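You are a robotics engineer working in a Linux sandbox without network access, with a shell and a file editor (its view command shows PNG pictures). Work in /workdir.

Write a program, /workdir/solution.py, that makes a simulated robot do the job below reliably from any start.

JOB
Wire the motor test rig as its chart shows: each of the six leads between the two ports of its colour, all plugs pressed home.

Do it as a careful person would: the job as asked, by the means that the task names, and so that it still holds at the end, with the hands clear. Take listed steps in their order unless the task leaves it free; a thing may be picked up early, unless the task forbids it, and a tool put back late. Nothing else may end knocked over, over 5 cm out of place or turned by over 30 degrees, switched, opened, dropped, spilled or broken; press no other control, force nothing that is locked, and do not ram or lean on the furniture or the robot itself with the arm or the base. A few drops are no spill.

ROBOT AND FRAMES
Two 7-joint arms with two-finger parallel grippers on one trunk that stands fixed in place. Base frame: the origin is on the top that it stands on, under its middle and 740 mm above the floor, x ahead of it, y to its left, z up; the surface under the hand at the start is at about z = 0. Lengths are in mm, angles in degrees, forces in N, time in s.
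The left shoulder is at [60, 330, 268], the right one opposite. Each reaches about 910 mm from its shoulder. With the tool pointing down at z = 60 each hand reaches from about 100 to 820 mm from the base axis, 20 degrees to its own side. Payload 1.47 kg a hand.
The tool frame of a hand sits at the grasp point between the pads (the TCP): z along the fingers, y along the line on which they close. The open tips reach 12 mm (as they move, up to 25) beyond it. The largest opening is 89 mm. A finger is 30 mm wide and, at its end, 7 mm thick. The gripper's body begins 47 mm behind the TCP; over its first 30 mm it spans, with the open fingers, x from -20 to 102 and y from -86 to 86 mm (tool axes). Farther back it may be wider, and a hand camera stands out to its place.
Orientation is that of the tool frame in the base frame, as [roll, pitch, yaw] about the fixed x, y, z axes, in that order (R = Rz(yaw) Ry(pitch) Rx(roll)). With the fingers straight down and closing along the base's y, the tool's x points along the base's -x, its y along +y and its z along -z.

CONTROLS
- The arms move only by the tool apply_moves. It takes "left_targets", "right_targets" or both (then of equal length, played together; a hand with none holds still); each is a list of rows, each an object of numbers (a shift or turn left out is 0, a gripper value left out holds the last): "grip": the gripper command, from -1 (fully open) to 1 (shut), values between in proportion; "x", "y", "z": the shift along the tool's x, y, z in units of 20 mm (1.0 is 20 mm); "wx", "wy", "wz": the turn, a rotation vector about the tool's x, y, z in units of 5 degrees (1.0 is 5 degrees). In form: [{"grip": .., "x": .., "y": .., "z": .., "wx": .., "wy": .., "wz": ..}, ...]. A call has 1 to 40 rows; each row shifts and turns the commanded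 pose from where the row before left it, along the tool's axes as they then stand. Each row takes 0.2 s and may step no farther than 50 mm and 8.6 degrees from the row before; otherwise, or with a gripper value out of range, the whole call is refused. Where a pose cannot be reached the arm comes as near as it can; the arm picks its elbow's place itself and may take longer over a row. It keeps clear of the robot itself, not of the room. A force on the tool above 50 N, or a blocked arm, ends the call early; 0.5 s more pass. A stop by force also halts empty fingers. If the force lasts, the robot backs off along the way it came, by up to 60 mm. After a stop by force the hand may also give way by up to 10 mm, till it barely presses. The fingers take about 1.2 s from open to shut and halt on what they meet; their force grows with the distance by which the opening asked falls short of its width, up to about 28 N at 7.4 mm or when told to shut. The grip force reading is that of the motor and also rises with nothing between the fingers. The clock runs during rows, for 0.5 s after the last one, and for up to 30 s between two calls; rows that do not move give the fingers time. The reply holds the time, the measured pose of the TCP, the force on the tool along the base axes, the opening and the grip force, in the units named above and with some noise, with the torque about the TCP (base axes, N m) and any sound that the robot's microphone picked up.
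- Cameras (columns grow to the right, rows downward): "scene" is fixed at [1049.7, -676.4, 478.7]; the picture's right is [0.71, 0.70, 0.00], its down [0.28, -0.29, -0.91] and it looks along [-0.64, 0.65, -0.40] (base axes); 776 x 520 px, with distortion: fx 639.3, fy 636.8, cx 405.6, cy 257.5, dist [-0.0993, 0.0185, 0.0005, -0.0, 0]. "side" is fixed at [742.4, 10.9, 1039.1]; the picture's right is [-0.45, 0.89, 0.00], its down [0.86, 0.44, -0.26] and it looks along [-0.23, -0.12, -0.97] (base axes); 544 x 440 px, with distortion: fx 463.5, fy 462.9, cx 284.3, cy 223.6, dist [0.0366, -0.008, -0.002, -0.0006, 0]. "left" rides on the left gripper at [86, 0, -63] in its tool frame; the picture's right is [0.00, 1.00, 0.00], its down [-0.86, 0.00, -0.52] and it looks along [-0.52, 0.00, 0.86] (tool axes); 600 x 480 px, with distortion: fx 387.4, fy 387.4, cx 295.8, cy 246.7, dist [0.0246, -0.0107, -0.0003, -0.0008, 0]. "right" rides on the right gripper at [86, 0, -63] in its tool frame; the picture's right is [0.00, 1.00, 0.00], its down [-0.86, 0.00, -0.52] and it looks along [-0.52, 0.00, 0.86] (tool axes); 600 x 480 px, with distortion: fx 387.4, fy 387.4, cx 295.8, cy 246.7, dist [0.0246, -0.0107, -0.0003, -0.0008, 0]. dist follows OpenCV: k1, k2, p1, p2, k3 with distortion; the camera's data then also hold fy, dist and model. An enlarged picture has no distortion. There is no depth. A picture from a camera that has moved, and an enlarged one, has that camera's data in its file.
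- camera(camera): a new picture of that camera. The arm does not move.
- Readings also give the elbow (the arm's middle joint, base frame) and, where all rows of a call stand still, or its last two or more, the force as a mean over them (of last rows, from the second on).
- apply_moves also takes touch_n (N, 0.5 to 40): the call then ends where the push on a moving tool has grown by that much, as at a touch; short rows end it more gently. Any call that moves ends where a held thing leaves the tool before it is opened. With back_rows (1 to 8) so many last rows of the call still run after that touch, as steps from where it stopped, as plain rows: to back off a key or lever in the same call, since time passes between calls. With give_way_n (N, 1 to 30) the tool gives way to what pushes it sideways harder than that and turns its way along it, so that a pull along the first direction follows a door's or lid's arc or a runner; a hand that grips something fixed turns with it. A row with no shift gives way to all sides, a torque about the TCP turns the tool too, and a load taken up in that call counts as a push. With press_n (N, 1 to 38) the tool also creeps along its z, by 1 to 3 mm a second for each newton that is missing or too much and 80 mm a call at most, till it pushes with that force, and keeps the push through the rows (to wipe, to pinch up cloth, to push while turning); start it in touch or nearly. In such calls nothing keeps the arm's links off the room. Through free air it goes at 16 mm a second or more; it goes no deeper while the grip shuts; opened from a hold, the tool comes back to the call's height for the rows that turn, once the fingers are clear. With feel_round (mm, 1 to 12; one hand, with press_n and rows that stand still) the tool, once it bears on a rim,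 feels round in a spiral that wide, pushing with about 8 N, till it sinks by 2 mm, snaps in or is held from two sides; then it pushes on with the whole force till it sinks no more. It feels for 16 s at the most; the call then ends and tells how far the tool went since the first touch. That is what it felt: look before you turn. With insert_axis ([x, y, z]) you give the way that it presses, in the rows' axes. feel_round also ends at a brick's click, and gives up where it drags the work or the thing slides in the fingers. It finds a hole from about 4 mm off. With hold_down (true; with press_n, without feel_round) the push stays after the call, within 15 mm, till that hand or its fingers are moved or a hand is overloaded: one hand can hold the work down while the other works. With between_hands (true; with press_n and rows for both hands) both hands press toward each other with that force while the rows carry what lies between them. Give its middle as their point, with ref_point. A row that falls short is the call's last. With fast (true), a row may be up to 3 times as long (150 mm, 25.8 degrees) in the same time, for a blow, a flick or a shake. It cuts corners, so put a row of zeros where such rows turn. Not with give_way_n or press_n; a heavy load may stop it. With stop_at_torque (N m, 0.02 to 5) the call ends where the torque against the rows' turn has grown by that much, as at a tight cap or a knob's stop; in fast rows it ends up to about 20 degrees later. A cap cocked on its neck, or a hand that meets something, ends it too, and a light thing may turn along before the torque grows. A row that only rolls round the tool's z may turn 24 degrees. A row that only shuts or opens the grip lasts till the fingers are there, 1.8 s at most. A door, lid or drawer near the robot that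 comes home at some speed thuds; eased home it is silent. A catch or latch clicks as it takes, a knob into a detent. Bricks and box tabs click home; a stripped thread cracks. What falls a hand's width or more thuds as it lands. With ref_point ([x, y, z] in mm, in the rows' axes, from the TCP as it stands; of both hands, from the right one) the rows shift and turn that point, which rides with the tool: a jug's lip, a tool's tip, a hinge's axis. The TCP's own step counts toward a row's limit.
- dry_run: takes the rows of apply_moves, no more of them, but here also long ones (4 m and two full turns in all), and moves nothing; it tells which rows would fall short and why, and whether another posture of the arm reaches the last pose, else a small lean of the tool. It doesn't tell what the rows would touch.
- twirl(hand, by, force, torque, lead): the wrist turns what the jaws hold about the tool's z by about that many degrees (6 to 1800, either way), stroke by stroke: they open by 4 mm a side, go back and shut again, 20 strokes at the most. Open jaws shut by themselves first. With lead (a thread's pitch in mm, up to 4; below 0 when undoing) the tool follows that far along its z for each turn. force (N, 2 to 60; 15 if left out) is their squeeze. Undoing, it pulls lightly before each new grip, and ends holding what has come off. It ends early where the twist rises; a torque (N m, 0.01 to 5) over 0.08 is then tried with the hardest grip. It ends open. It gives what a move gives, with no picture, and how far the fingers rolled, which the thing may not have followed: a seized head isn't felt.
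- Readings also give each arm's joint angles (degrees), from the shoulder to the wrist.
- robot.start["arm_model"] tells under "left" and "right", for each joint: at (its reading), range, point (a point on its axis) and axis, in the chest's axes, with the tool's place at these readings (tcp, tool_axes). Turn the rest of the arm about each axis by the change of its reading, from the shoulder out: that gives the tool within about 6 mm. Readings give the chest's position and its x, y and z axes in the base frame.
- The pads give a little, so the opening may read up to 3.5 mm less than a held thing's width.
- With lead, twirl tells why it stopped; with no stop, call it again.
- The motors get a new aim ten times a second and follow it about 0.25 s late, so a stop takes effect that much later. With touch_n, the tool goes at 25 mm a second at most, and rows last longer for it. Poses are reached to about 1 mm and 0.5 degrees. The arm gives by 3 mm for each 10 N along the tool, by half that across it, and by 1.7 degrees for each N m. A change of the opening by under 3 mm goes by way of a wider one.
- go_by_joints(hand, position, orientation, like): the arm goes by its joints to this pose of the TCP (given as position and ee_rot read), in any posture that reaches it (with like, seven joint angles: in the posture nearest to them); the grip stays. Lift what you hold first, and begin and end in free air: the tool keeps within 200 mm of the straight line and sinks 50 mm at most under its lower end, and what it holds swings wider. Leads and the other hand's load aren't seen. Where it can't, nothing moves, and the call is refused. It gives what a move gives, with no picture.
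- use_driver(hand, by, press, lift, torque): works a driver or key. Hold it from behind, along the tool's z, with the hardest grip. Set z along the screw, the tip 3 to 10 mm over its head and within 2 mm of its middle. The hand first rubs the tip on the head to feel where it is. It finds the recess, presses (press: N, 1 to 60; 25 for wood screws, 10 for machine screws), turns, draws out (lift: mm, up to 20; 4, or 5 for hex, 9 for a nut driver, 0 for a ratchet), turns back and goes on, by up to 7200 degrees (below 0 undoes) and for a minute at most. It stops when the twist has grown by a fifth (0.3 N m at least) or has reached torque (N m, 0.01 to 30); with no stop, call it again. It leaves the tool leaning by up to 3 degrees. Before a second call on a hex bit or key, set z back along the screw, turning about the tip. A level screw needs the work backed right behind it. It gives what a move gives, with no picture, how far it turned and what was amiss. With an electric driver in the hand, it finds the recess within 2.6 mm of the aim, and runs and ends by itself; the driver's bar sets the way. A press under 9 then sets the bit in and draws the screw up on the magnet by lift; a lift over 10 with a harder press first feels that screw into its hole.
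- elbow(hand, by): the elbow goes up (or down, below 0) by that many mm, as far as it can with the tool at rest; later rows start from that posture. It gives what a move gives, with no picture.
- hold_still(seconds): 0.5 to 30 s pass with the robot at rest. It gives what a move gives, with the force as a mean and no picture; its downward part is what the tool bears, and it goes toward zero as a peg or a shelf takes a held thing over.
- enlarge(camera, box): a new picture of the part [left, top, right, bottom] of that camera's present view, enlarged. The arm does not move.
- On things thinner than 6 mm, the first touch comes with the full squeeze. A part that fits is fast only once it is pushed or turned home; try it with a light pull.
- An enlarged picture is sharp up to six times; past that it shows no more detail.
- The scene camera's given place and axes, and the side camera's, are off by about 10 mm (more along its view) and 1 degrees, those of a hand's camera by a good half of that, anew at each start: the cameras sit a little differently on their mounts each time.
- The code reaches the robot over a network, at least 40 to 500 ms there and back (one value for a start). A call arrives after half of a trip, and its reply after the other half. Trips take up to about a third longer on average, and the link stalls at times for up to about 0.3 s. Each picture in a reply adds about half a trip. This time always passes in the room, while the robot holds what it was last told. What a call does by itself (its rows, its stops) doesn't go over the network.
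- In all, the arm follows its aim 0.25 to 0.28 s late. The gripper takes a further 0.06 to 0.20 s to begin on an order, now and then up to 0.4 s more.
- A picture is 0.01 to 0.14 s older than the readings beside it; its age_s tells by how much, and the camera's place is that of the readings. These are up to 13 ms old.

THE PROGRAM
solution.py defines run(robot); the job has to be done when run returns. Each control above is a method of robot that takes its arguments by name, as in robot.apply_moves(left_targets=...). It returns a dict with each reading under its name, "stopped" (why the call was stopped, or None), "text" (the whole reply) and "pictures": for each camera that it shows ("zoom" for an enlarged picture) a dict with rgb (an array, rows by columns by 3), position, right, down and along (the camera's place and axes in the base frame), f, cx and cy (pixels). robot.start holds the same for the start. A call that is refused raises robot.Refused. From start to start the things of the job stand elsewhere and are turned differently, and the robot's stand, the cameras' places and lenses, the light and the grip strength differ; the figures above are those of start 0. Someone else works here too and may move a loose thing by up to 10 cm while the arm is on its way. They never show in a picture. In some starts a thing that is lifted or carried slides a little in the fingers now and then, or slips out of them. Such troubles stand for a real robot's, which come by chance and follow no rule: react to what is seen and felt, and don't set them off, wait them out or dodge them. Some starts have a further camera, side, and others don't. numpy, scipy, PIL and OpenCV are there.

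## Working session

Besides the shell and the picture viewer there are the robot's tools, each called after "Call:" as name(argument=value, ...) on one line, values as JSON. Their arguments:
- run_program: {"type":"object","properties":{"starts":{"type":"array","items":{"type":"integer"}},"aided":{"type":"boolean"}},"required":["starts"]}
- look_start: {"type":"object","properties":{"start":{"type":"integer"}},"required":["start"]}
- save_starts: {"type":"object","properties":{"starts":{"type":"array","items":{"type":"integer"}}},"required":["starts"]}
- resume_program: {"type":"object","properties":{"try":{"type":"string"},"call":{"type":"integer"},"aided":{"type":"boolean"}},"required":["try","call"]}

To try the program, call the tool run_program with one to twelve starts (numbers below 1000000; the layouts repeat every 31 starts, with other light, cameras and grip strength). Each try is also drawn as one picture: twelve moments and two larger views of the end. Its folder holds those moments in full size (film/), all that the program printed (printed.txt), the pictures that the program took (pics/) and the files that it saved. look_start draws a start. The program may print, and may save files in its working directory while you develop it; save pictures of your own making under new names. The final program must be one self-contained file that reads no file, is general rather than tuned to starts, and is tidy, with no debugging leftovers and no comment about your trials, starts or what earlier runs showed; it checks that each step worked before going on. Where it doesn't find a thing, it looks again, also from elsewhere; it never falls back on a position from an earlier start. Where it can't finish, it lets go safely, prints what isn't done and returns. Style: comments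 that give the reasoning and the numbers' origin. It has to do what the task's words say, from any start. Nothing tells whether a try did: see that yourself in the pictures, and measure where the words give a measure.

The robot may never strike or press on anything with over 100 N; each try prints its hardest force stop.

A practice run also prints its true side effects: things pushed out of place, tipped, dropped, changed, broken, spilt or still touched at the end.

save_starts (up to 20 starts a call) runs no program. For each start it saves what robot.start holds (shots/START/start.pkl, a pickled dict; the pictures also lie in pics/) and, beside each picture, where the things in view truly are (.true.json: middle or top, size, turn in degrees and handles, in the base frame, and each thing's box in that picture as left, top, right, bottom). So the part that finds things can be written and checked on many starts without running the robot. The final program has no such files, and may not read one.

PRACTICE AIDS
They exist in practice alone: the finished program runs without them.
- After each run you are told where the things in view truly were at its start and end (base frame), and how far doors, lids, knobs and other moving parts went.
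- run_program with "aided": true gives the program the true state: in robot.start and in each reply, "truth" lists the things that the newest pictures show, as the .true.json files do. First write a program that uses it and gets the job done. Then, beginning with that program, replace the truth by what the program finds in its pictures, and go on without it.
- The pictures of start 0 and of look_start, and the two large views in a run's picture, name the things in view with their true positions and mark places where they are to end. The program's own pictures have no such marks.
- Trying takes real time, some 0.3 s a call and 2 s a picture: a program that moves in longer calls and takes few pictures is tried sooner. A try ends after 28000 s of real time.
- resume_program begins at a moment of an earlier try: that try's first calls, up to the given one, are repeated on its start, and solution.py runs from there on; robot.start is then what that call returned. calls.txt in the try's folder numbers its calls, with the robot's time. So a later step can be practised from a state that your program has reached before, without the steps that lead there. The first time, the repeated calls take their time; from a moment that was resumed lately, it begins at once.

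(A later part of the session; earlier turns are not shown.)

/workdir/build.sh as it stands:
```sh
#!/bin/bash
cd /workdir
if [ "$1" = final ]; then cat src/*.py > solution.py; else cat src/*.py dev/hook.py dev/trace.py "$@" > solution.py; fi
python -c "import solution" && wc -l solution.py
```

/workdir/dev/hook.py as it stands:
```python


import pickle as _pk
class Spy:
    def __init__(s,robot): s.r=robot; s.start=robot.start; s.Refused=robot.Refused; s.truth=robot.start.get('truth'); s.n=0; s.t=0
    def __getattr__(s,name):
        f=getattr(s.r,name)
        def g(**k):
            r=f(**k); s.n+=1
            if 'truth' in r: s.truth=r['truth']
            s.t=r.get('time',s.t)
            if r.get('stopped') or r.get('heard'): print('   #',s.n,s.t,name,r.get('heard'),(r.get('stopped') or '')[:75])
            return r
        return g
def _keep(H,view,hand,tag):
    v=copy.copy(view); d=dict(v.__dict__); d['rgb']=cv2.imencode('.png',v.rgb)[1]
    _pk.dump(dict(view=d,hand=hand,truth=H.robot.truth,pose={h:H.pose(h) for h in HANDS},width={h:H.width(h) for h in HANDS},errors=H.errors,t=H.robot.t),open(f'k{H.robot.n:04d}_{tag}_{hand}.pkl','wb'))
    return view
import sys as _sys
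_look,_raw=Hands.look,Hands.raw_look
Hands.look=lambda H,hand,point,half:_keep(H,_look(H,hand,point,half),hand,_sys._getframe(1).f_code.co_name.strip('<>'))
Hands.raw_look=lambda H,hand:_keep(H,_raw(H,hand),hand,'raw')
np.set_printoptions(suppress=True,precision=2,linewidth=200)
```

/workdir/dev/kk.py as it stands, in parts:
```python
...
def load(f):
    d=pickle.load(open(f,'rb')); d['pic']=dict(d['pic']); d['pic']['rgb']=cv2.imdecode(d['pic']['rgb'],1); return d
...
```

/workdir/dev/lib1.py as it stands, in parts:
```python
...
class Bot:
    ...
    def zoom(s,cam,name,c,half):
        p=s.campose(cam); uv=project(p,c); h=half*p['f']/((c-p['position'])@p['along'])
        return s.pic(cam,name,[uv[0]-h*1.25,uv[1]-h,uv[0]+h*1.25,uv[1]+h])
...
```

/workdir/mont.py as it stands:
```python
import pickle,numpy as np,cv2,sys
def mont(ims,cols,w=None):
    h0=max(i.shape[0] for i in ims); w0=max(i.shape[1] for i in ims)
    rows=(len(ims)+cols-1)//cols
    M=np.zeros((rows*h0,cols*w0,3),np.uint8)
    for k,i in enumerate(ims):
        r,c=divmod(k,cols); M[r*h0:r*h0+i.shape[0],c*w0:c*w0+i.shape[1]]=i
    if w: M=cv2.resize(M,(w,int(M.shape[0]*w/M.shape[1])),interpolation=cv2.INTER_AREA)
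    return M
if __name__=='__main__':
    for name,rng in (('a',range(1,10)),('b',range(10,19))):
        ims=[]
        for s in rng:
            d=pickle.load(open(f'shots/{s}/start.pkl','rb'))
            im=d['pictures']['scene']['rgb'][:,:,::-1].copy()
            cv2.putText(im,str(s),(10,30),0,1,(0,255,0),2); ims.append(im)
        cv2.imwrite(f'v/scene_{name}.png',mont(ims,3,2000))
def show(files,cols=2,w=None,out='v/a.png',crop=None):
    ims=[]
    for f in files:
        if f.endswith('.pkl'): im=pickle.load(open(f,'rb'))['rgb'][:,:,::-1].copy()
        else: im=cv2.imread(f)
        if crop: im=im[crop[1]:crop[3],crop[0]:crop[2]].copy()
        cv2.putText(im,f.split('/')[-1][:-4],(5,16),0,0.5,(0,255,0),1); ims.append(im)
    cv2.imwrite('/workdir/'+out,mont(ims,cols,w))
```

View /workdir/v/b.png

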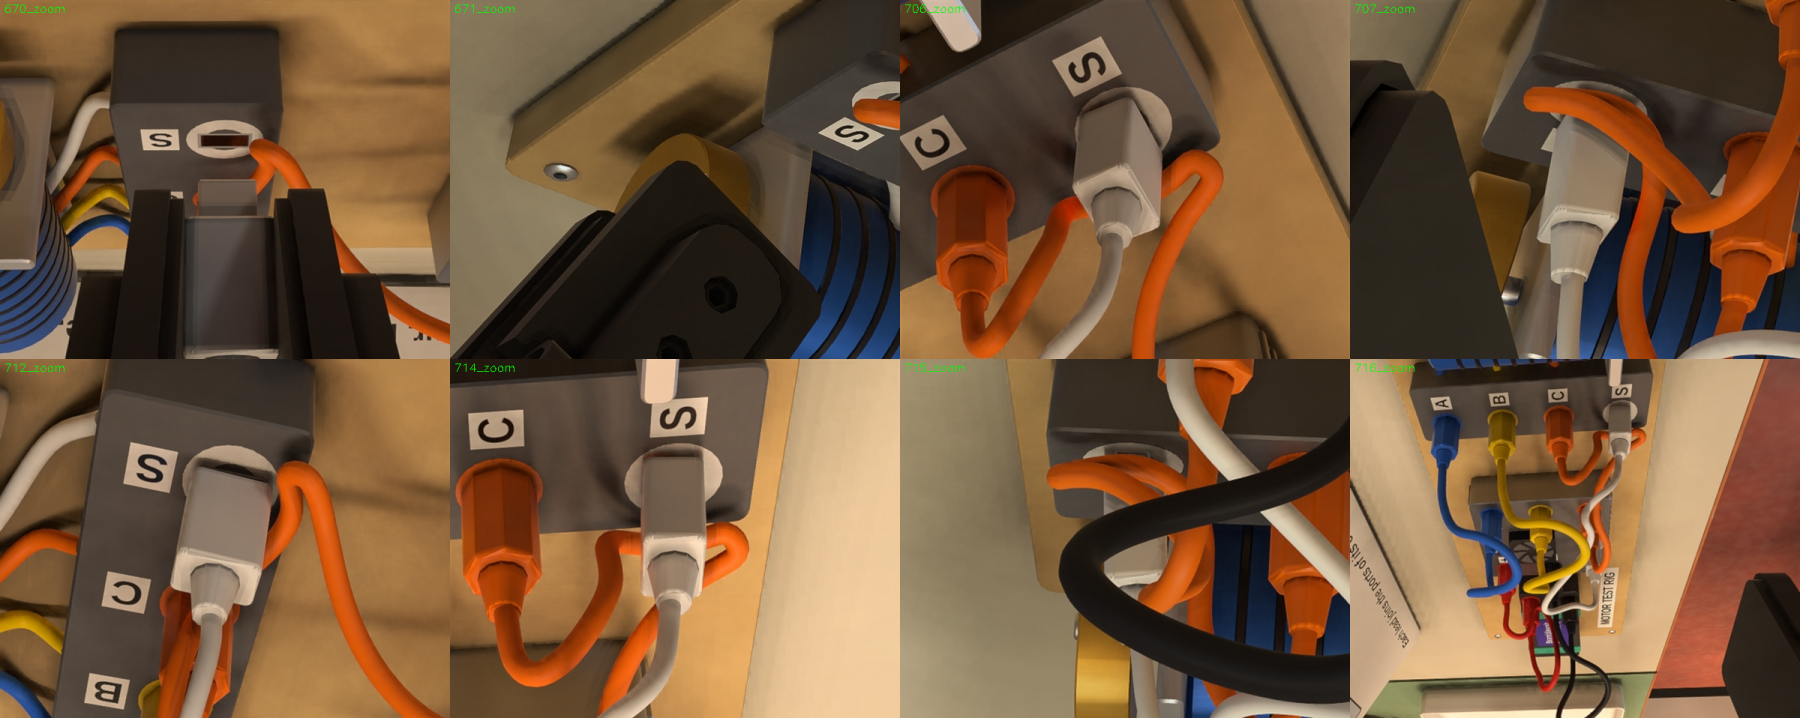

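```bash
cd /workdir && python3 - <<'E'
import glob,sys,json,numpy as np
sys.path.insert(0,'/workdir')
from mont import show
fs=sorted(glob.glob('/workdir/runs/024_start1027/pics/*zoom.png'),key=lambda f:int(f.split('/')[-1].split('_')[0]))
num=lambda f:int(f.split('/')[-1].split('_')[0])
pairs=[(a,b) for a,b in zip(fs,fs[1:]) if num(b)==num(a)+1 and all(json.load(open(x[:-4]+'.json'))['position'][2]<200 for x in (a,b))]
print([(num(a),num(b)) for a,b in pairs])
show([x for p in pairs[8:14] for x in p],6,2000,'v/b.png')
E
sed -n 340,470p runs/024_start1027/calls.txt | awk '{printf "%s %s %s| ", $1,$2,substr($4,1,4)} END{print ""}'
```

```text
[(80, 81), (98, 99), (165, 166), (181, 182), (245, 246), (261, 262), (322, 323), (338, 339), (400, 401), (413, 414), (470, 471), (485, 486), (515, 516), (531, 532), (618, 619), (634, 635)]
340 527.5 appl| 341 528.8 appl| 342 529.0 enla| 343 530.5 appl| 344 531.7 hold| 345 531.9 enla| 346 535.8 appl| 347 536.0 enla| 348 540.7 appl| 349 542.4 appl| 350 543.5 appl| 351 544.4 appl| 352 546.1 appl| 353 548.6 appl| 354 550.5 appl| 355 550.6 enla| 356 550.9 enla| 357 552.5 appl| 358 553.4 appl| 359 554.9 appl| 360 557.4 appl| 361 558.6 hold| 362 559.5 appl| 363 561.2 appl| 364 562.4 appl| 365 563.3 appl| 366 564.8 appl| 367 566.3 appl| 368 566.5 enla| 369 566.8 enla| 370 568.8 appl| 371 569.7 appl| 372 570.6 appl| 373 571.5 appl| 374 573.0 appl| 375 589.8 appl| 376 592.5 appl| 377 593.7 hold| 378 594.6 appl| 379 596.1 appl| 380 597.4 appl| 381 598.3 appl| 382 599.2 appl| 383 600.6 appl| 384 603.1 appl| 385 604.3 hold| 386 605.2 appl| 387 606.7 appl| 388 608.0 appl| 389 608.9 appl| 390 609.8 appl| 391 610.7 appl| 392 612.4 appl| 393 613.5 appl| 394 615.1 hold| 395 617.8 appl| 396 619.3 appl| 397 624.0 appl| 398 625.7 appl| 399 629.4 appl| 400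 630.2 appl| 401 631.1 appl| 402 632.8 appl| 403 635.5 appl| 404 639.4 appl| 405 645.3 appl| 406 646.6 appl| 407 646.8 enla| 408 648.4 appl| 409 650.6 hold| 410 650.8 enla| 411 654.7 appl| 412 654.8 enla| 413 658.5 appl| 414 660.2 appl| 415 661.1 appl| 416 662.0 appl| 417 663.0 appl| 418 664.6 appl| 419 667.1 appl| 420 669.0 appl| 421 669.2 enla| 422 669.5 enla| 423 671.1 appl| 424 672.0 appl| 425 672.9 appl| 426 673.8 appl| 427 675.3 appl| 428 677.8 appl| 429 679.0 hold| 430 679.9 appl| 431 681.4 appl| 432 682.6 appl| 433 683.5 appl| 434 685.0 appl| 435 686.5 appl| 436 686.7 enla| 437 686.9 enla| 438 688.6 appl| 439 689.7 appl| 440 691.4 hold| 441 693.2 appl| 442 694.8 appl| 443 699.5 appl| 444 700.9 appl| 445 704.6 appl| 446 705.5 appl| 447 706.4 appl| 448 707.3 appl| 449 708.6 appl| 450 711.3 appl| 451 715.2 appl| 452 718.5 appl| 453 719.8 appl| 454 720.0 enla| 455 721.6 appl| 456 724.8 hold| 457 724.9 enla| 458 728.9 appl| 459 729.0 enla| 460 732.6 appl| 461 734.3 appl| 462 736.0 appl| 463 738.6 appl| 464 740.5 appl| 465 740.7 enla| 466 741.0 enla| 467 742.6 appl| 468 743.5 appl| 469 744.4 appl| 470 745.3 appl| 
```

View /workdir/v/b.png

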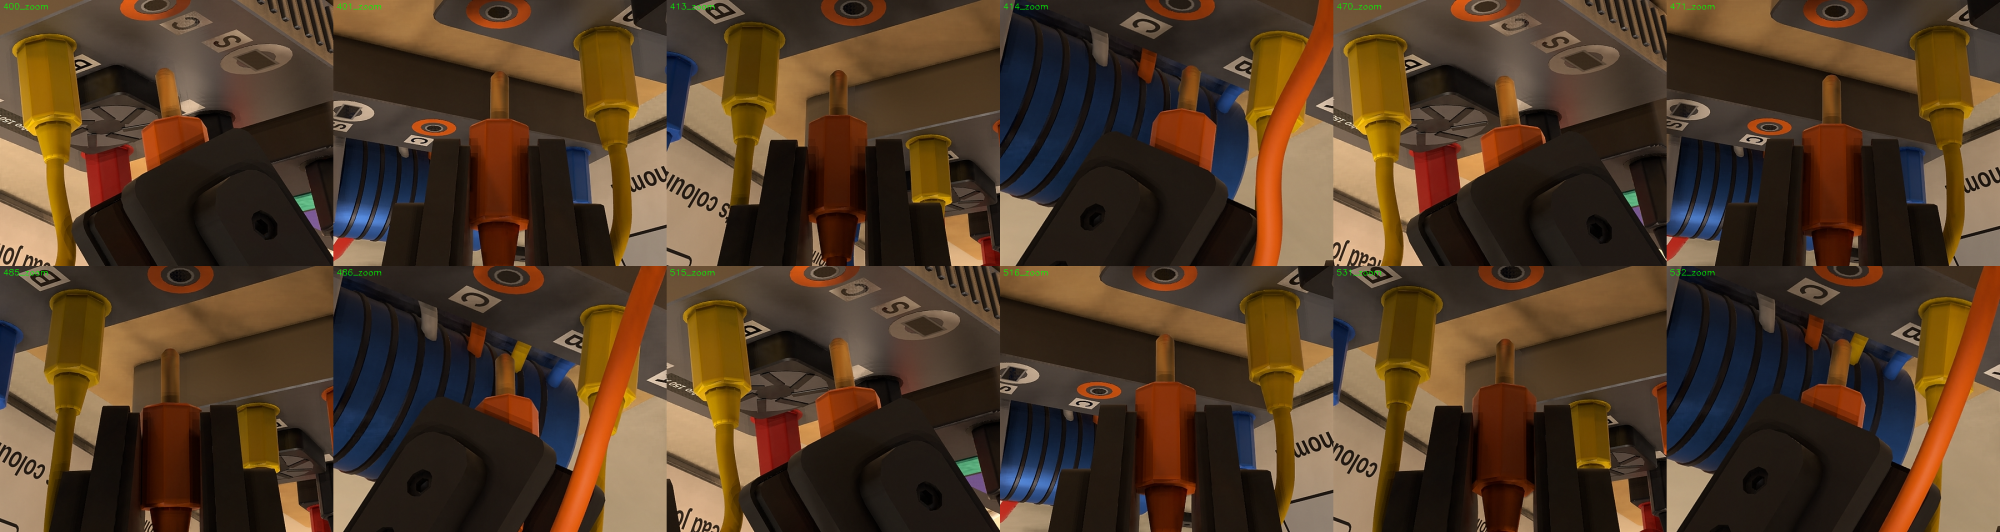

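```bash
cd /workdir && ./build.sh final && cp solution.py dev/final_c.py && diff dev/final_b.py solution.py | grep -c '^[<>]' && awk 'length>120' solution.py | wc -l && python3 -m pyflakes solution.py 2>&1 | head
```

```text
1601 solution.py
39
0
python3.13: No module named pyflakes
```

Call:
run_program(starts=[1045,1047,1048,1049,1051,1052,1053,1065,1058,1066,1074,1056])

```text
start 1045: the program ran to its end; ended at 755 s after 456 calls; force stops 0; side effects: none; picture: runs/029_start1045/film.png
truly, at the start (base frame, mm): red lead middle [362.0, -342.0, 9.0]; red plug middle [470.0, -316.0, 6.0], turned -77.0 degrees; red plug middle [255.0, -368.0, 6.0], turned 103.0 degrees; black lead middle [418.0, -403.0, 3.0]; black plug middle [528.0, -403.0, 6.0], turned -90.0 degrees; black plug middle [307.0, -403.0, 6.0], turned 90.0 degrees; blue lead middle [382.0, 212.0, 3.0]; blue plug middle [493.0, 217.0, 6.0], turned -87.0 degrees; blue plug middle [272.0, 208.0, 6.0], turned 93.0 degrees; yellow lead middle [372.0, 286.0, 3.0]; yellow plug middle [482.0, 279.0, 6.0], turned -93.0 degrees; yellow plug middle [261.0, 293.0, 6.0], turned 87.0 degrees; orange lead middle [451.0, 237.0, 3.0]; orange plug middle [561.0, 242.0, 6.0], turned -87.0 degrees; orange plug middle [341.0, 232.0, 6.0], turned 93.0 degrees; sensor lead middle [418.0, -346.0, 3.0]
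truly, at the end (base frame, mm): red lead middle [462.0, -98.0, 86.0]; red plug middle [463.0, -137.0, 45.0], turned 173.0 degrees; red plug middle [450.0, -89.0, 42.0], turned 17.0 degrees; black lead middle [494.0, -117.0, 102.0]; black plug middle [493.0, -137.0, 45.0], turned -153.0 degrees; black plug middle [482.0, -89.0, 42.0], turned 15.0 degrees; blue lead middle [451.0, 29.0, 95.0]; blue plug middle [436.0, 57.0, 40.0], turned 58.0 degrees; blue plug middle [448.0, -21.0, 42.0], turned 165.0 degrees; yellow lead middle [479.0, 30.0, 95.0]; yellow plug middle [464.0, 57.0, 40.0], turned 60.0 degrees; yellow plug middle [478.0, -21.0, 42.0], turned 165.0 degrees; orange lead middle [506.0, 31.0, 95.0]; orange plug middle [492.0, 57.0, 40.0], turned 58.0 degrees; orange plug middle [508.0, -21.0, 42.0], turned 165.0 degrees; sensor lead middle [505.0, -5.0, 92.0]
Done: all twelve plugs snapped in and were seen to be home.

start 1047: the program ran to its end; ended at 844 s after 539 calls; force stops 0; side effects: none; picture: runs/029_start1047/film.png
truly, at the start (base frame, mm): red lead middle [358.0, -328.0, 5.0]; red plug middle [468.0, -330.0, 6.0], turned -90.0 degrees; red plug middle [248.0, -324.0, 6.0], turned 89.0 degrees; black lead middle [323.0, -400.0, 3.0]; black plug middle [433.0, -393.0, 6.0], turned -87.0 degrees; black plug middle [213.0, -407.0, 6.0], turned 93.0 degrees; blue lead middle [399.0, 178.0, 9.0]; blue plug middle [510.0, 189.0, 6.0], turned -84.0 degrees; blue plug middle [290.0, 165.0, 6.0], turned 96.0 degrees; yellow lead middle [258.0, 197.0, 3.0]; yellow plug middle [367.0, 176.0, 6.0], turned -101.0 degrees; yellow plug middle [150.0, 217.0, 6.0], turned 79.0 degrees; orange lead middle [390.0, 227.0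, 3.0]; orange plug middle [500.0, 228.0, 6.0], turned -89.0 degrees; orange plug middle [279.0, 226.0, 6.0], turned 91.0 degrees; sensor lead middle [411.0, -320.0, 3.0]
truly, at the end (base frame, mm): red lead middle [419.0, -107.0, 82.0]; red plug middle [413.0, -137.0, 45.0], turned -155.0 degrees; red plug middle [400.0, -89.0, 42.0], turned 15.0 degrees; black lead middle [443.0, -117.0, 103.0]; black plug middle [443.0, -137.0, 45.0], turned -157.0 degrees; black plug middle [432.0, -89.0, 42.0], turned 14.0 degrees; blue lead middle [393.0, 18.0, 101.0]; blue plug middle [386.0, 57.0, 40.0], turned 14.0 degrees; blue plug middle [398.0, -21.0, 42.0], turned 164.0 degrees; yellow lead middle [424.0, 27.0, 98.0]; yellow plug middle [414.0, 57.0, 40.0], turned 40.0 degrees; yellow plug middle [428.0, -21.0, 42.0], turned 177.0 degrees; orange lead middle [446.0, 32.0, 91.0]; orange plug middle [442.0, 57.0, 40.0], turned 61.0 degrees; orange plug middle [458.0, -21.0, 42.0], turned 164.0 degrees; sensor lead middle [457.0, -1.0, 89.0]
white lead: the plug does not sit right in the fingers
Done: all twelve plugs snapped in and were seen to be home.

start 1048: the program ran to its end; ended at 800 s after 513 calls; force stops 0; side effects: none; picture: runs/029_start1048/film.png
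truly, at the start (base frame, mm): red lead middle [350.0, -331.0, 5.0]; red plug middle [461.0, -335.0, 6.0], turned -93.0 degrees; red plug middle [240.0, -324.0, 6.0], turned 83.0 degrees; black lead middle [354.0, -329.0, 3.0]; black plug middle [455.0, -287.0, 6.0], turned -68.0 degrees; black plug middle [254.0, -374.0, 6.0], turned 115.0 degrees; blue lead middle [371.0, 191.0, 3.0]; blue plug middle [481.0, 188.0, 6.0], turned -92.0 degrees; blue plug middle [261.0, 194.0, 6.0], turned 88.0 degrees; yellow lead middle [320.0, 297.0, 3.0]; yellow plug middle [430.0, 295.0, 6.0], turned -91.0 degrees; yellow plug middle [209.0, 298.0, 6.0], turned 89.0 degrees; orange lead middle [428.0, 215.0, 4.0]; orange plug middle [533.0, 245.0, 6.0], turned -73.0 degrees; orange plug middle [322.0, 183.0, 6.0], turned 109.0 degrees; sensor lead middle [460.0, -349.0, 3.0]
truly, at the end (base frame, mm): red lead middle [469.0, -107.0, 84.0]; red plug middle [463.0, -137.0, 45.0], turned 179.0 degrees; red plug middle [450.0, -89.0, 42.0], turned 18.0 degrees; black lead middle [495.0, -115.0, 101.0]; black plug middle [493.0, -137.0, 45.0], turned -136.0 degrees; black plug middle [482.0, -89.0, 42.0], turned 26.0 degrees; blue lead middle [451.0, 28.0, 96.0]; blue plug middle [436.0, 57.0, 40.0], turned 47.0 degrees; blue plug middle [448.0, -21.0, 42.0], turned 165.0 degrees; yellow lead middle [478.0, 30.0, 96.0]; yellow plug middle [464.0, 57.0, 40.0], turned 57.0 degrees; yellow plug middle [478.0, -21.0, 42.0], turned 163.0 degrees; orange lead middle [505.0, 31.0, 95.0]; orange plug middle [492.0, 57.0, 40.0], turned 61.0 degrees; orange plug middle [508.0, -21.0, 42.0], turned 165.0 degrees; sensor lead middle [503.0, -6.0, 92.0]
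white lead: the hanging plug was not seen
Done: all twelve plugs snapped in and were seen to be home.

start 1049: the program ran to its end; ended at 850 s after 485 calls; force stops 0; side effects: none; picture: runs/029_start1049/film.png
truly, at the start (base frame, mm): red lead middle [353.0, -247.0, 3.0]; red plug middle [464.0, -243.0, 6.0], turned -88.0 degrees; red plug middle [243.0, -251.0, 6.0], turned 92.0 degrees; black lead middle [319.0, -344.0, 3.0]; black plug middle [430.0, -347.0, 6.0], turned -92.0 degrees; black plug middle [209.0, -341.0, 6.0], turned 88.0 degrees; blue lead middle [383.0, 259.0, 3.0]; blue plug middle [493.0, 251.0, 6.0], turned -94.0 degrees; blue plug middle [273.0, 268.0, 6.0], turned 86.0 degrees; yellow lead middle [311.0, 344.0, 3.0]; yellow plug middle [421.0, 334.0, 6.0], turned -95.0 degrees; yellow plug middle [201.0, 353.0, 6.0], turned 85.0 degrees; orange lead middle [403.0, 299.0, 3.0]; orange plug middle [513.0, 286.0, 6.0], turned -97.0 degrees; orange plug middle [293.0, 312.0, 6.0], turned 83.0 degrees; sensor lead middle [262.0, -307.0, 3.0]
truly, at the end (base frame, mm): red lead middle [418.0, -57.0, 83.0]; red plug middle [413.0, -87.0, 45.0], turned -134.0 degrees; red plug middle [400.0, -39.0, 42.0], turned 23.0 degrees; black lead middle [444.0, -67.0, 102.0]; black plug middle [443.0, -87.0, 45.0], turned -151.0 degrees; black plug middle [432.0, -39.0, 42.0], turned 14.0 degrees; blue lead middle [401.0, 80.0, 95.0]; blue plug middle [386.0, 107.0, 40.0], turned 58.0 degrees; blue plug middle [398.0, 29.0, 42.0], turned 163.0 degrees; yellow lead middle [428.0, 81.0, 95.0]; yellow plug middle [414.0, 107.0, 40.0], turned 61.0 degrees; yellow plug middle [428.0, 29.0, 42.0], turned 163.0 degrees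; orange lead middle [456.0, 81.0, 94.0]; orange plug middle [442.0, 107.0, 40.0], turned 63.0 degrees; orange plug middle [458.0, 29.0, 42.0], turned 163.0 degrees; sensor lead middle [455.0, 44.0, 92.0]
Done: all twelve plugs snapped in and were seen to be home.

start 1051: the program ran to its end; ended at 751 s after 490 calls; force stops 0; side effects: none; picture: runs/029_start1051/film.png
truly, at the start (base frame, mm): red lead middle [307.0, -274.0, 3.0]; red plug middle [418.0, -275.0, 6.0], turned -90.0 degrees; red plug middle [197.0, -274.0, 6.0], turned 90.0 degrees; black lead middle [368.0, -353.0, 3.0]; black plug middle [478.0, -353.0, 6.0], turned -90.0 degrees; black plug middle [257.0, -353.0, 6.0], turned 90.0 degrees; blue lead middle [360.0, 256.0, 3.0]; blue plug middle [470.0, 243.0, 6.0], turned -97.0 degrees; blue plug middle [250.0, 269.0, 6.0], turned 83.0 degrees; yellow lead middle [279.0, 315.0, 3.0]; yellow plug middle [386.0, 343.0, 6.0], turned -76.0 degrees; yellow plug middle [172.0, 288.0, 6.0], turned 104.0 degrees; orange lead middle [401.0, 315.0, 3.0]; orange plug middle [511.0, 308.0, 6.0], turned -94.0 degrees; orange plug middle [291.0, 322.0, 6.0], turned 86.0 degrees; sensor lead middle [403.0, -293.0, 3.0]
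truly, at the end (base frame, mm): red lead middle [420.0, -58.0, 82.0]; red plug middle [413.0, -87.0, 45.0], turned -160.0 degrees; red plug middle [400.0, -39.0, 42.0], turned 15.0 degrees; black lead middle [443.0, -67.0, 103.0]; black plug middle [443.0, -87.0, 45.0], turned -154.0 degrees; black plug middle [432.0, -39.0, 42.0], turned 14.0 degrees; blue lead middle [402.0, 79.0, 95.0]; blue plug middle [386.0, 107.0, 40.0], turned 57.0 degrees; blue plug middle [398.0, 29.0, 42.0], turned 164.0 degrees; yellow lead middle [428.0, 80.0, 96.0]; yellow plug middle [414.0, 107.0, 40.0], turned 59.0 degrees; yellow plug middle [428.0, 29.0, 42.0], turned 164.0 degrees; orange lead middle [456.0, 82.0, 94.0]; orange plug middle [442.0, 107.0, 40.0], turned 60.0 degrees; orange plug middle [458.0, 29.0, 42.0], turned 163.0 degrees; sensor lead middle [453.0, 44.0, 92.0]
white lead: the hanging plug was not seen
Done: all twelve plugs snapped in and were seen to be home.

start 1052: the program ran to its end; ended at 1377 s after 693 calls; force stops 0; side effects: none; picture: runs/029_start1052/film.png
truly, at the start (base frame, mm): red lead middle [365.0, -318.0, 3.0]; red plug middle [475.0, -326.0, 6.0], turned -94.0 degrees; red plug middle [255.0, -310.0, 6.0], turned 86.0 degrees; black lead middle [375.0, -394.0, 3.0]; black plug middle [485.0, -397.0, 6.0], turned -92.0 degrees; black plug middle [264.0, -389.0, 6.0], turned 88.0 degrees; blue lead middle [378.0, 204.0, 3.0]; blue plug middle [489.0, 205.0, 6.0], turned -90.0 degrees; blue plug middle [268.0, 204.0, 6.0], turned 90.0 degrees; yellow lead middle [295.0, 269.0, 4.0]; yellow plug middle [396.0, 315.0, 6.0], turned -65.0 degrees; yellow plug middle [193.0, 225.0, 6.0], turned 113.0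 degrees; orange lead middle [403.0, 285.0, 3.0]; orange plug middle [511.0, 264.0, 6.0], turned -101.0 degrees; orange plug middle [294.0, 307.0, 6.0], turned 79.0 degrees; sensor lead middle [432.0, -363.0, 3.0]
truly, at the end (base frame, mm): red lead middle [467.0, -107.0, 81.0]; red plug middle [463.0, -137.0, 45.0], turned -157.0 degrees; red plug middle [450.0, -89.0, 42.0], turned 13.0 degrees; black lead middle [478.0, -112.0, 96.0]; black plug middle [493.0, -137.0, 45.0], turned -161.0 degrees; black plug middle [482.0, -89.0, 42.0], turned 15.0 degrees; blue lead middle [451.0, 29.0, 96.0]; blue plug middle [436.0, 57.0, 40.0], turned 46.0 degrees; blue plug middle [448.0, -21.0, 42.0], turned 164.0 degrees; yellow lead middle [479.0, 31.0, 95.0]; yellow plug middle [464.0, 57.0, 40.0], turned 62.0 degrees; yellow plug middle [478.0, -21.0, 42.0], turned 164.0 degrees; orange lead middle [507.0, 32.0, 94.0]; orange plug middle [492.0, 57.0, 40.0], turned 57.0 degrees; orange plug middle [508.0, -21.0, 42.0], turned 164.0 degrees; sensor lead middle [505.0, -6.0, 89.0]
white lead: the way to the standing plug is barred
white lead: the standing plug was missed
white lead: the fingers did not close on the plug
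white lead: the hanging plug was not seen
white lead: the plug does not sit right in the fingers
Done: all twelve plugs snapped in and were seen to be home.

start 1053: the program ran to its end; ended at 910 s after 591 calls; force stops 0; side effects: none; picture: runs/029_start1053/film.png
truly, at the start (base frame, mm): red lead middle [376.0, -306.0, 3.0]; red plug middle [486.0, -294.0, 6.0], turned -84.0 degrees; red plug middle [266.0, -317.0, 6.0], turned 96.0 degrees; black lead middle [282.0, -395.0, 3.0]; black plug middle [392.0, -402.0, 6.0], turned -93.0 degrees; black plug middle [171.0, -389.0, 6.0], turned 87.0 degrees; blue lead middle [425.0, 190.0, 3.0]; blue plug middle [535.0, 180.0, 6.0], turned -95.0 degrees; blue plug middle [315.0, 200.0, 6.0], turned 85.0 degrees; yellow lead middle [449.0, 302.0, 3.0]; yellow plug middle [559.0, 295.0, 6.0], turned -93.0 degrees; yellow plug middle [339.0, 308.0, 6.0], turned 87.0 degrees; orange lead middle [364.0, 246.0, 3.0]; orange plug middle [473.0, 264.0, 6.0], turned -81.0 degrees; orange plug middle [255.0, 227.0, 6.0], turned 99.0 degrees; sensor lead middle [420.0, -362.0, 3.0]
truly, at the end (base frame, mm): red lead middle [459.0, -93.0, 93.0]; red plug middle [463.0, -137.0, 45.0], turned 140.0 degrees; red plug middle [450.0, -89.0, 42.0], turned 153.0 degrees; black lead middle [490.0, -121.0, 104.0]; black plug middle [493.0, -137.0, 45.0], turned -149.0 degrees; black plug middle [482.0, -89.0, 42.0], turned 14.0 degrees; blue lead middle [447.0, 26.0, 98.0]; blue plug middle [436.0, 57.0, 40.0], turned 39.0 degrees; blue plug middle [448.0, -21.0, 42.0], turned 177.0 degrees; yellow lead middle [479.0, 30.0, 95.0]; yellow plug middle [464.0, 57.0, 40.0], turned 57.0 degrees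; yellow plug middle [478.0, -21.0, 42.0], turned 164.0 degrees; orange lead middle [507.0, 30.0, 96.0]; orange plug middle [492.0, 57.0, 40.0], turned 58.0 degrees; orange plug middle [508.0, -21.0, 42.0], turned 164.0 degrees; sensor lead middle [509.0, -1.0, 89.0]
black lead: a plug slipped out of the fingers
white lead: the plug does not sit right in the fingers
Done: all twelve plugs snapped in and were seen to be home.

start 1065: the program ran to its end; ended at 3046 s after 2141 calls; force stops 0; side effects: none; picture: runs/029_start1065/film.png
truly, at the start (base frame, mm): red lead middle [338.0, -264.0, 3.0]; red plug middle [448.0, -266.0, 6.0], turned -91.0 degrees; red plug middle [228.0, -261.0, 6.0], turned 89.0 degrees; black lead middle [365.0, -344.0, 3.0]; black plug middle [475.0, -342.0, 6.0], turned -89.0 degrees; black plug middle [254.0, -347.0, 6.0], turned 91.0 degrees; blue lead middle [305.0, 260.0, 3.0]; blue plug middle [415.0, 250.0, 6.0], turned -95.0 degrees; blue plug middle [195.0, 270.0, 6.0], turned 85.0 degrees; yellow lead middle [315.0, 348.0, 3.0]; yellow plug middle [424.0, 330.0, 6.0], turned -99.0 degrees; yellow plug middle [206.0, 366.0, 6.0], turned 81.0 degrees; orange lead middle [373.0, 310.0, 3.0]; orange plug middle [482.0, 327.0, 6.0], turned -81.0 degrees; orange plug middle [264.0, 293.0, 6.0], turned 99.0 degrees; sensor lead middle [385.0, -304.0, 3.0]
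truly, at the end (base frame, mm): red lead middle [420.0, -57.0, 83.0]; red plug middle [413.0, -87.0, 45.0], turned -159.0 degrees; red plug middle [400.0, -39.0, 42.0], turned 14.0 degrees; black lead middle [444.0, -64.0, 102.0]; black plug middle [443.0, -87.0, 45.0], turned -172.0 degrees; black plug middle [432.0, -39.0, 42.0], turned 15.0 degrees; blue lead middle [401.0, 79.0, 95.0]; blue plug middle [386.0, 107.0, 40.0], turned 59.0 degrees; blue plug middle [398.0, 29.0, 42.0], turned 164.0 degrees; yellow lead middle [431.0, 83.0, 87.0]; yellow plug middle [414.0, 107.0, 40.0], turned 57.0 degrees; yellow plug middle [428.0, 29.0, 42.0], turned 163.0 degrees; orange lead middle [465.0, 82.0, 89.0]; orange plug middle [442.0, 107.0, 40.0], turned 60.0 degrees; orange plug middle [458.0, 29.0, 42.0], turned 164.0 degrees; sensor lead middle [481.0, 107.0, 83.0]
white lead: the standing plug was missed
white lead: the standing plug was missed
white lead: the fingers did not close on the plug
white lead: the fingers did not close on the plug
white lead: the lead was not found
white lead: the fingers did not close on the plug
white lead: the lead was not found
white lead: the fingers did not close on the plug
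white lead: the fingers did not close on the plug
white lead: the lead was not found
white lead: the fingers did not close on the plug
white lead: the fingers did not close on the plug
white lead: the fingers did not close on the plug
white lead: the plug is not where it seemed to be
white lead: the lead was not found
white lead: the plug is not where it seemed to be
white lead: the lead was not found
white lead: the lead was not found
white lead: the plug is not where it seemed to be
white lead: the fingers did not close on the plug
white lead: the lead was not found
white lead: the lead was not found
white lead: the plug is not where it seemed to be
white lead: the fingers did not close on the plug
white lead: the lead was not found
white lead: the fingers did not close on the plug
white lead: the lead was not found
white lead: the lead was not found
white lead: the plug is not where it seemed to be
white lead: the lead was not found
Not done: the white lead's left plug is not in its socket.
Not done: the white lead's right plug is not in its socket.

start 1058: the program ran to its end; ended at 897 s after 498 calls; force stops 0; side effects: none; picture: runs/029_start1058/film.png
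truly, at the start (base frame, mm): red lead middle [288.0, -286.0, 3.0]; red plug middle [394.0, -254.0, 6.0], turned -74.0 degrees; red plug middle [182.0, -317.0, 6.0], turned 106.0 degrees; black lead middle [401.0, -348.0, 3.0]; black plug middle [511.0, -346.0, 6.0], turned -88.0 degrees; black plug middle [290.0, -352.0, 6.0], turned 92.0 degrees; blue lead middle [339.0, 259.0, 4.0]; blue plug middle [449.0, 255.0, 6.0], turned -91.0 degrees; blue plug middle [229.0, 264.0, 6.0], turned 88.0 degrees; yellow lead middle [369.0, 346.0, 3.0]; yellow plug middle [480.0, 347.0, 6.0], turned -90.0 degrees; yellow plug middle [259.0, 345.0, 6.0], turned 90.0 degrees; orange lead middle [403.0, 257.0, 3.0]; orange plug middle [510.0, 229.0, 6.0], turned -104.0 degrees; orange plug middle [296.0, 285.0, 6.0], turned 76.0 degrees; sensor lead middle [408.0, -285.0, 3.0]
truly, at the end (base frame, mm): red lead middle [419.0, -58.0, 84.0]; red plug middle [413.0, -87.0, 45.0], turned -155.0 degrees; red plug middle [400.0, -39.0, 42.0], turned 16.0 degrees; black lead middle [444.0, -67.0, 102.0]; black plug middle [443.0, -87.0, 45.0], turned -152.0 degrees; black plug middle [432.0, -39.0, 42.0], turned 15.0 degrees; blue lead middle [401.0, 80.0, 96.0]; blue plug middle [386.0, 107.0, 40.0], turned 62.0 degrees; blue plug middle [398.0, 29.0, 42.0], turned 163.0 degrees; yellow lead middle [428.0, 81.0, 95.0]; yellow plug middle [414.0, 107.0, 40.0], turned 63.0 degrees; yellow plug middle [428.0, 29.0, 42.0], turned 164.0 degrees; orange lead middle [447.0, 74.0, 99.0]; orange plug middle [442.0, 107.0, 40.0], turned -26.0 degrees; orange plug middle [458.0, 29.0, 42.0], turned 162.0 degrees; sensor lead middle [454.0, 45.0, 91.0]
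orange lead: the fingers did not close on the plug
Done: all twelve plugs snapped in and were seen to be home.

start 1066: the program ran to its end; ended at 888 s after 483 calls; force stops 0; side effects: none; picture: runs/029_start1066/film.png
truly, at the start (base frame, mm): red lead middle [375.0, -269.0, 3.0]; red plug middle [486.0, -266.0, 6.0], turned -89.0 degrees; red plug middle [265.0, -271.0, 6.0], turned 91.0 degrees; black lead middle [315.0, -337.0, 3.0]; black plug middle [424.0, -347.0, 6.0], turned -98.0 degrees; black plug middle [205.0, -317.0, 6.0], turned 82.0 degrees; blue lead middle [392.0, 250.0, 3.0]; blue plug middle [503.0, 247.0, 6.0], turned -92.0 degrees; blue plug middle [282.0, 254.0, 6.0], turned 88.0 degrees; yellow lead middle [301.0, 316.0, 8.0]; yellow plug middle [411.0, 333.0, 6.0], turned -79.0 degrees; yellow plug middle [194.0, 290.0, 6.0], turned 101.0 degrees; orange lead middle [373.0, 302.0, 3.0]; orange plug middle [483.0, 302.0, 6.0], turned -90.0 degrees; orange plug middle [262.0, 303.0, 6.0], turned 90.0 degrees; sensor lead middle [393.0, -313.0, 3.0]
truly, at the end (base frame, mm): red lead middle [416.0, -59.0, 71.0]; red plug middle [413.0, -87.0, 45.0], turned -156.0 degrees; red plug middle [400.0, -39.0, 42.0], turned 15.0 degrees; black lead middle [445.0, -49.0, 91.0]; black plug middle [443.0, -87.0, 45.0], turned -178.0 degrees; black plug middle [432.0, -39.0, 42.0], turned 60.0 degrees; blue lead middle [399.0, 78.0, 97.0]; blue plug middle [386.0, 107.0, 40.0], turned 35.0 degrees; blue plug middle [398.0, 29.0, 42.0], turned 165.0 degrees; yellow lead middle [419.0, 71.0, 100.0]; yellow plug middle [414.0, 107.0, 40.0], turned 16.0 degrees; yellow plug middle [428.0, 29.0, 42.0], turned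 161.0 degrees; orange lead middle [457.0, 81.0, 95.0]; orange plug middle [442.0, 107.0, 40.0], turned 61.0 degrees; orange plug middle [458.0, 29.0, 42.0], turned 165.0 degrees; sensor lead middle [454.0, 44.0, 92.0]
black lead: the way to the standing plug is barred
Done: all twelve plugs snapped in and were seen to be home.

start 1074: the program ran to its end; ended at 753 s after 503 calls; force stops 0; side effects: none; picture: runs/029_start1074/film.png
truly, at the start (base frame, mm): red lead middle [436.0, -325.0, 9.0]; red plug middle [546.0, -331.0, 6.0], turned -92.0 degrees; red plug middle [325.0, -322.0, 6.0], turned 88.0 degrees; black lead middle [413.0, -392.0, 3.0]; black plug middle [524.0, -389.0, 6.0], turned -88.0 degrees; black plug middle [303.0, -396.0, 6.0], turned 92.0 degrees; blue lead middle [427.0, 219.0, 3.0]; blue plug middle [537.0, 219.0, 6.0], turned -90.0 degrees; blue plug middle [316.0, 218.0, 6.0], turned 90.0 degrees; yellow lead middle [369.0, 295.0, 5.0]; yellow plug middle [478.0, 310.0, 7.0], turned -80.0 degrees; yellow plug middle [259.0, 285.0, 6.0], turned 94.0 degrees; orange lead middle [436.0, 283.0, 6.0]; orange plug middle [546.0, 297.0, 7.0], turned -84.0 degrees; orange plug middle [328.0, 263.0, 7.0], turned 102.0 degrees; sensor lead middle [380.0, -345.0, 3.0]
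truly, at the end (base frame, mm): red lead middle [468.0, -105.0, 84.0]; red plug middle [463.0, -137.0, 45.0], turned -166.0 degrees; red plug middle [450.0, -89.0, 42.0], turned 17.0 degrees; black lead middle [495.0, -119.0, 102.0]; black plug middle [493.0, -137.0, 45.0], turned -148.0 degrees; black plug middle [482.0, -89.0, 42.0], turned 15.0 degrees; blue lead middle [442.0, 25.0, 99.0]; blue plug middle [436.0, 57.0, 40.0], turned -13.0 degrees; blue plug middle [448.0, -21.0, 42.0], turned 164.0 degrees; yellow lead middle [474.0, 13.0, 99.0]; yellow plug middle [464.0, 57.0, 40.0], turned -33.0 degrees; yellow plug middle [478.0, -21.0, 42.0], turned 162.0 degrees; orange lead middle [506.0, 31.0, 95.0]; orange plug middle [492.0, 57.0, 40.0], turned 58.0 degrees; orange plug middle [508.0, -21.0, 42.0], turned 164.0 degrees; sensor lead middle [504.0, -5.0, 92.0]
Done: all twelve plugs snapped in and were seen to be home.

start 1056: the program ran to its end; ended at 1190 s after 613 calls; force stops 0; side effects: none; picture: runs/029_start1056/film.png
truly, at the start (base frame, mm): red lead middle [402.0, -259.0, 3.0]; red plug middle [512.0, -276.0, 6.0], turned -99.0 degrees; red plug middle [293.0, -242.0, 6.0], turned 81.0 degrees; black lead middle [277.0, -334.0, 3.0]; black plug middle [386.0, -353.0, 6.0], turned -100.0 degrees; black plug middle [168.0, -315.0, 6.0], turned 80.0 degrees; blue lead middle [335.0, 266.0, 3.0]; blue plug middle [445.0, 270.0, 6.0], turned -88.0 degrees; blue plug middle [224.0, 263.0, 6.0], turned 92.0 degrees; yellow lead middle [388.0, 348.0, 3.0]; yellow plug middle [498.0, 349.0, 6.0], turned -90.0 degrees; yellow plug middle [277.0, 347.0, 6.0], turned 90.0 degrees; orange lead middle [335.0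, 306.0, 3.0]; orange plug middle [446.0, 308.0, 6.0], turned -89.0 degrees; orange plug middle [225.0, 303.0, 6.0], turned 91.0 degrees; sensor lead middle [296.0, -286.0, 3.0]
truly, at the end (base frame, mm): red lead middle [419.0, -57.0, 83.0]; red plug middle [413.0, -87.0, 45.0], turned -155.0 degrees; red plug middle [400.0, -39.0, 42.0], turned 15.0 degrees; black lead middle [443.0, -68.0, 103.0]; black plug middle [443.0, -87.0, 45.0], turned -156.0 degrees; black plug middle [432.0, -39.0, 42.0], turned 14.0 degrees; blue lead middle [401.0, 79.0, 95.0]; blue plug middle [386.0, 107.0, 40.0], turned 58.0 degrees; blue plug middle [398.0, 29.0, 42.0], turned 164.0 degrees; yellow lead middle [429.0, 80.0, 95.0]; yellow plug middle [414.0, 107.0, 40.0], turned 63.0 degrees; yellow plug middle [428.0, 29.0, 42.0], turned 163.0 degrees; orange lead middle [456.0, 79.0, 97.0]; orange plug middle [442.0, 107.0, 40.0], turned 58.0 degrees; orange plug middle [458.0, 29.0, 42.0], turned 164.0 degrees; sensor lead middle [459.0, 49.0, 90.0]
white lead: the hanging plug was not seen
white lead: the plug does not sit right in the fingers
white lead: the plug does not sit right in the fingers
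white lead: the hanging plug was not seen
white lead: the hanging plug was missed
Done: all twelve plugs snapped in and were seen to be home.
```

```bash
cd /workdir && cat > dev/meas.py <<'E'
# montage of the two-camera pictures of a held white plug (final builds have no trace)
import glob,sys,json,numpy as np,cv2
sys.path.insert(0,'/workdir')
from mont import mont
num=lambda f:int(f.split('/')[-1].split('_')[0])
def pairs(run):
    fs=sorted(glob.glob(f'/workdir/runs/{run}/pics/*zoom.png'),key=num)
    out=[]
    for i,(a,b) in enumerate(zip(fs,fs[1:])):
        ja,jb=(json.load(open(x[:-4]+'.json')) for x in (a,b))
        lone=(i==0 or num(fs[i-1])!=num(a)-1) and (i+2>=len(fs) or num(fs[i+2])!=num(b)+1)
        if num(b)==num(a)+1 and lone and ja['position']!=jb['position'] and max(ja['position'][2],jb['position'][2])<200: out.append((a,b,ja,jb))
    return out
def white(run):
    return [p for p in pairs(run) if any(abs(j['along'][1])<0.15 and j['position'][2]<135 for j in p[2:]) or any(abs(j['along'][0])<0.15 and j['position'][2]<135 for j in p[2:])]
if __name__=='__main__':
    ims=[]
    for run in sys.argv[1:]:
        for a,b,_,_ in white(run):
            for f in (a,b):
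                im=cv2.imread(f); cv2.putText(im,f'{run[-4:]} {num(f)}',(5,40),0,1.3,(0,255,0),3); ims.append(im)
    print(len(ims)); cv2.imwrite('/workdir/v/b.png',mont(ims,8,2000))
E
python3 dev/meas.py 029_start1047 029_start1053 029_start1056 029_start1065
```

```text
30
```

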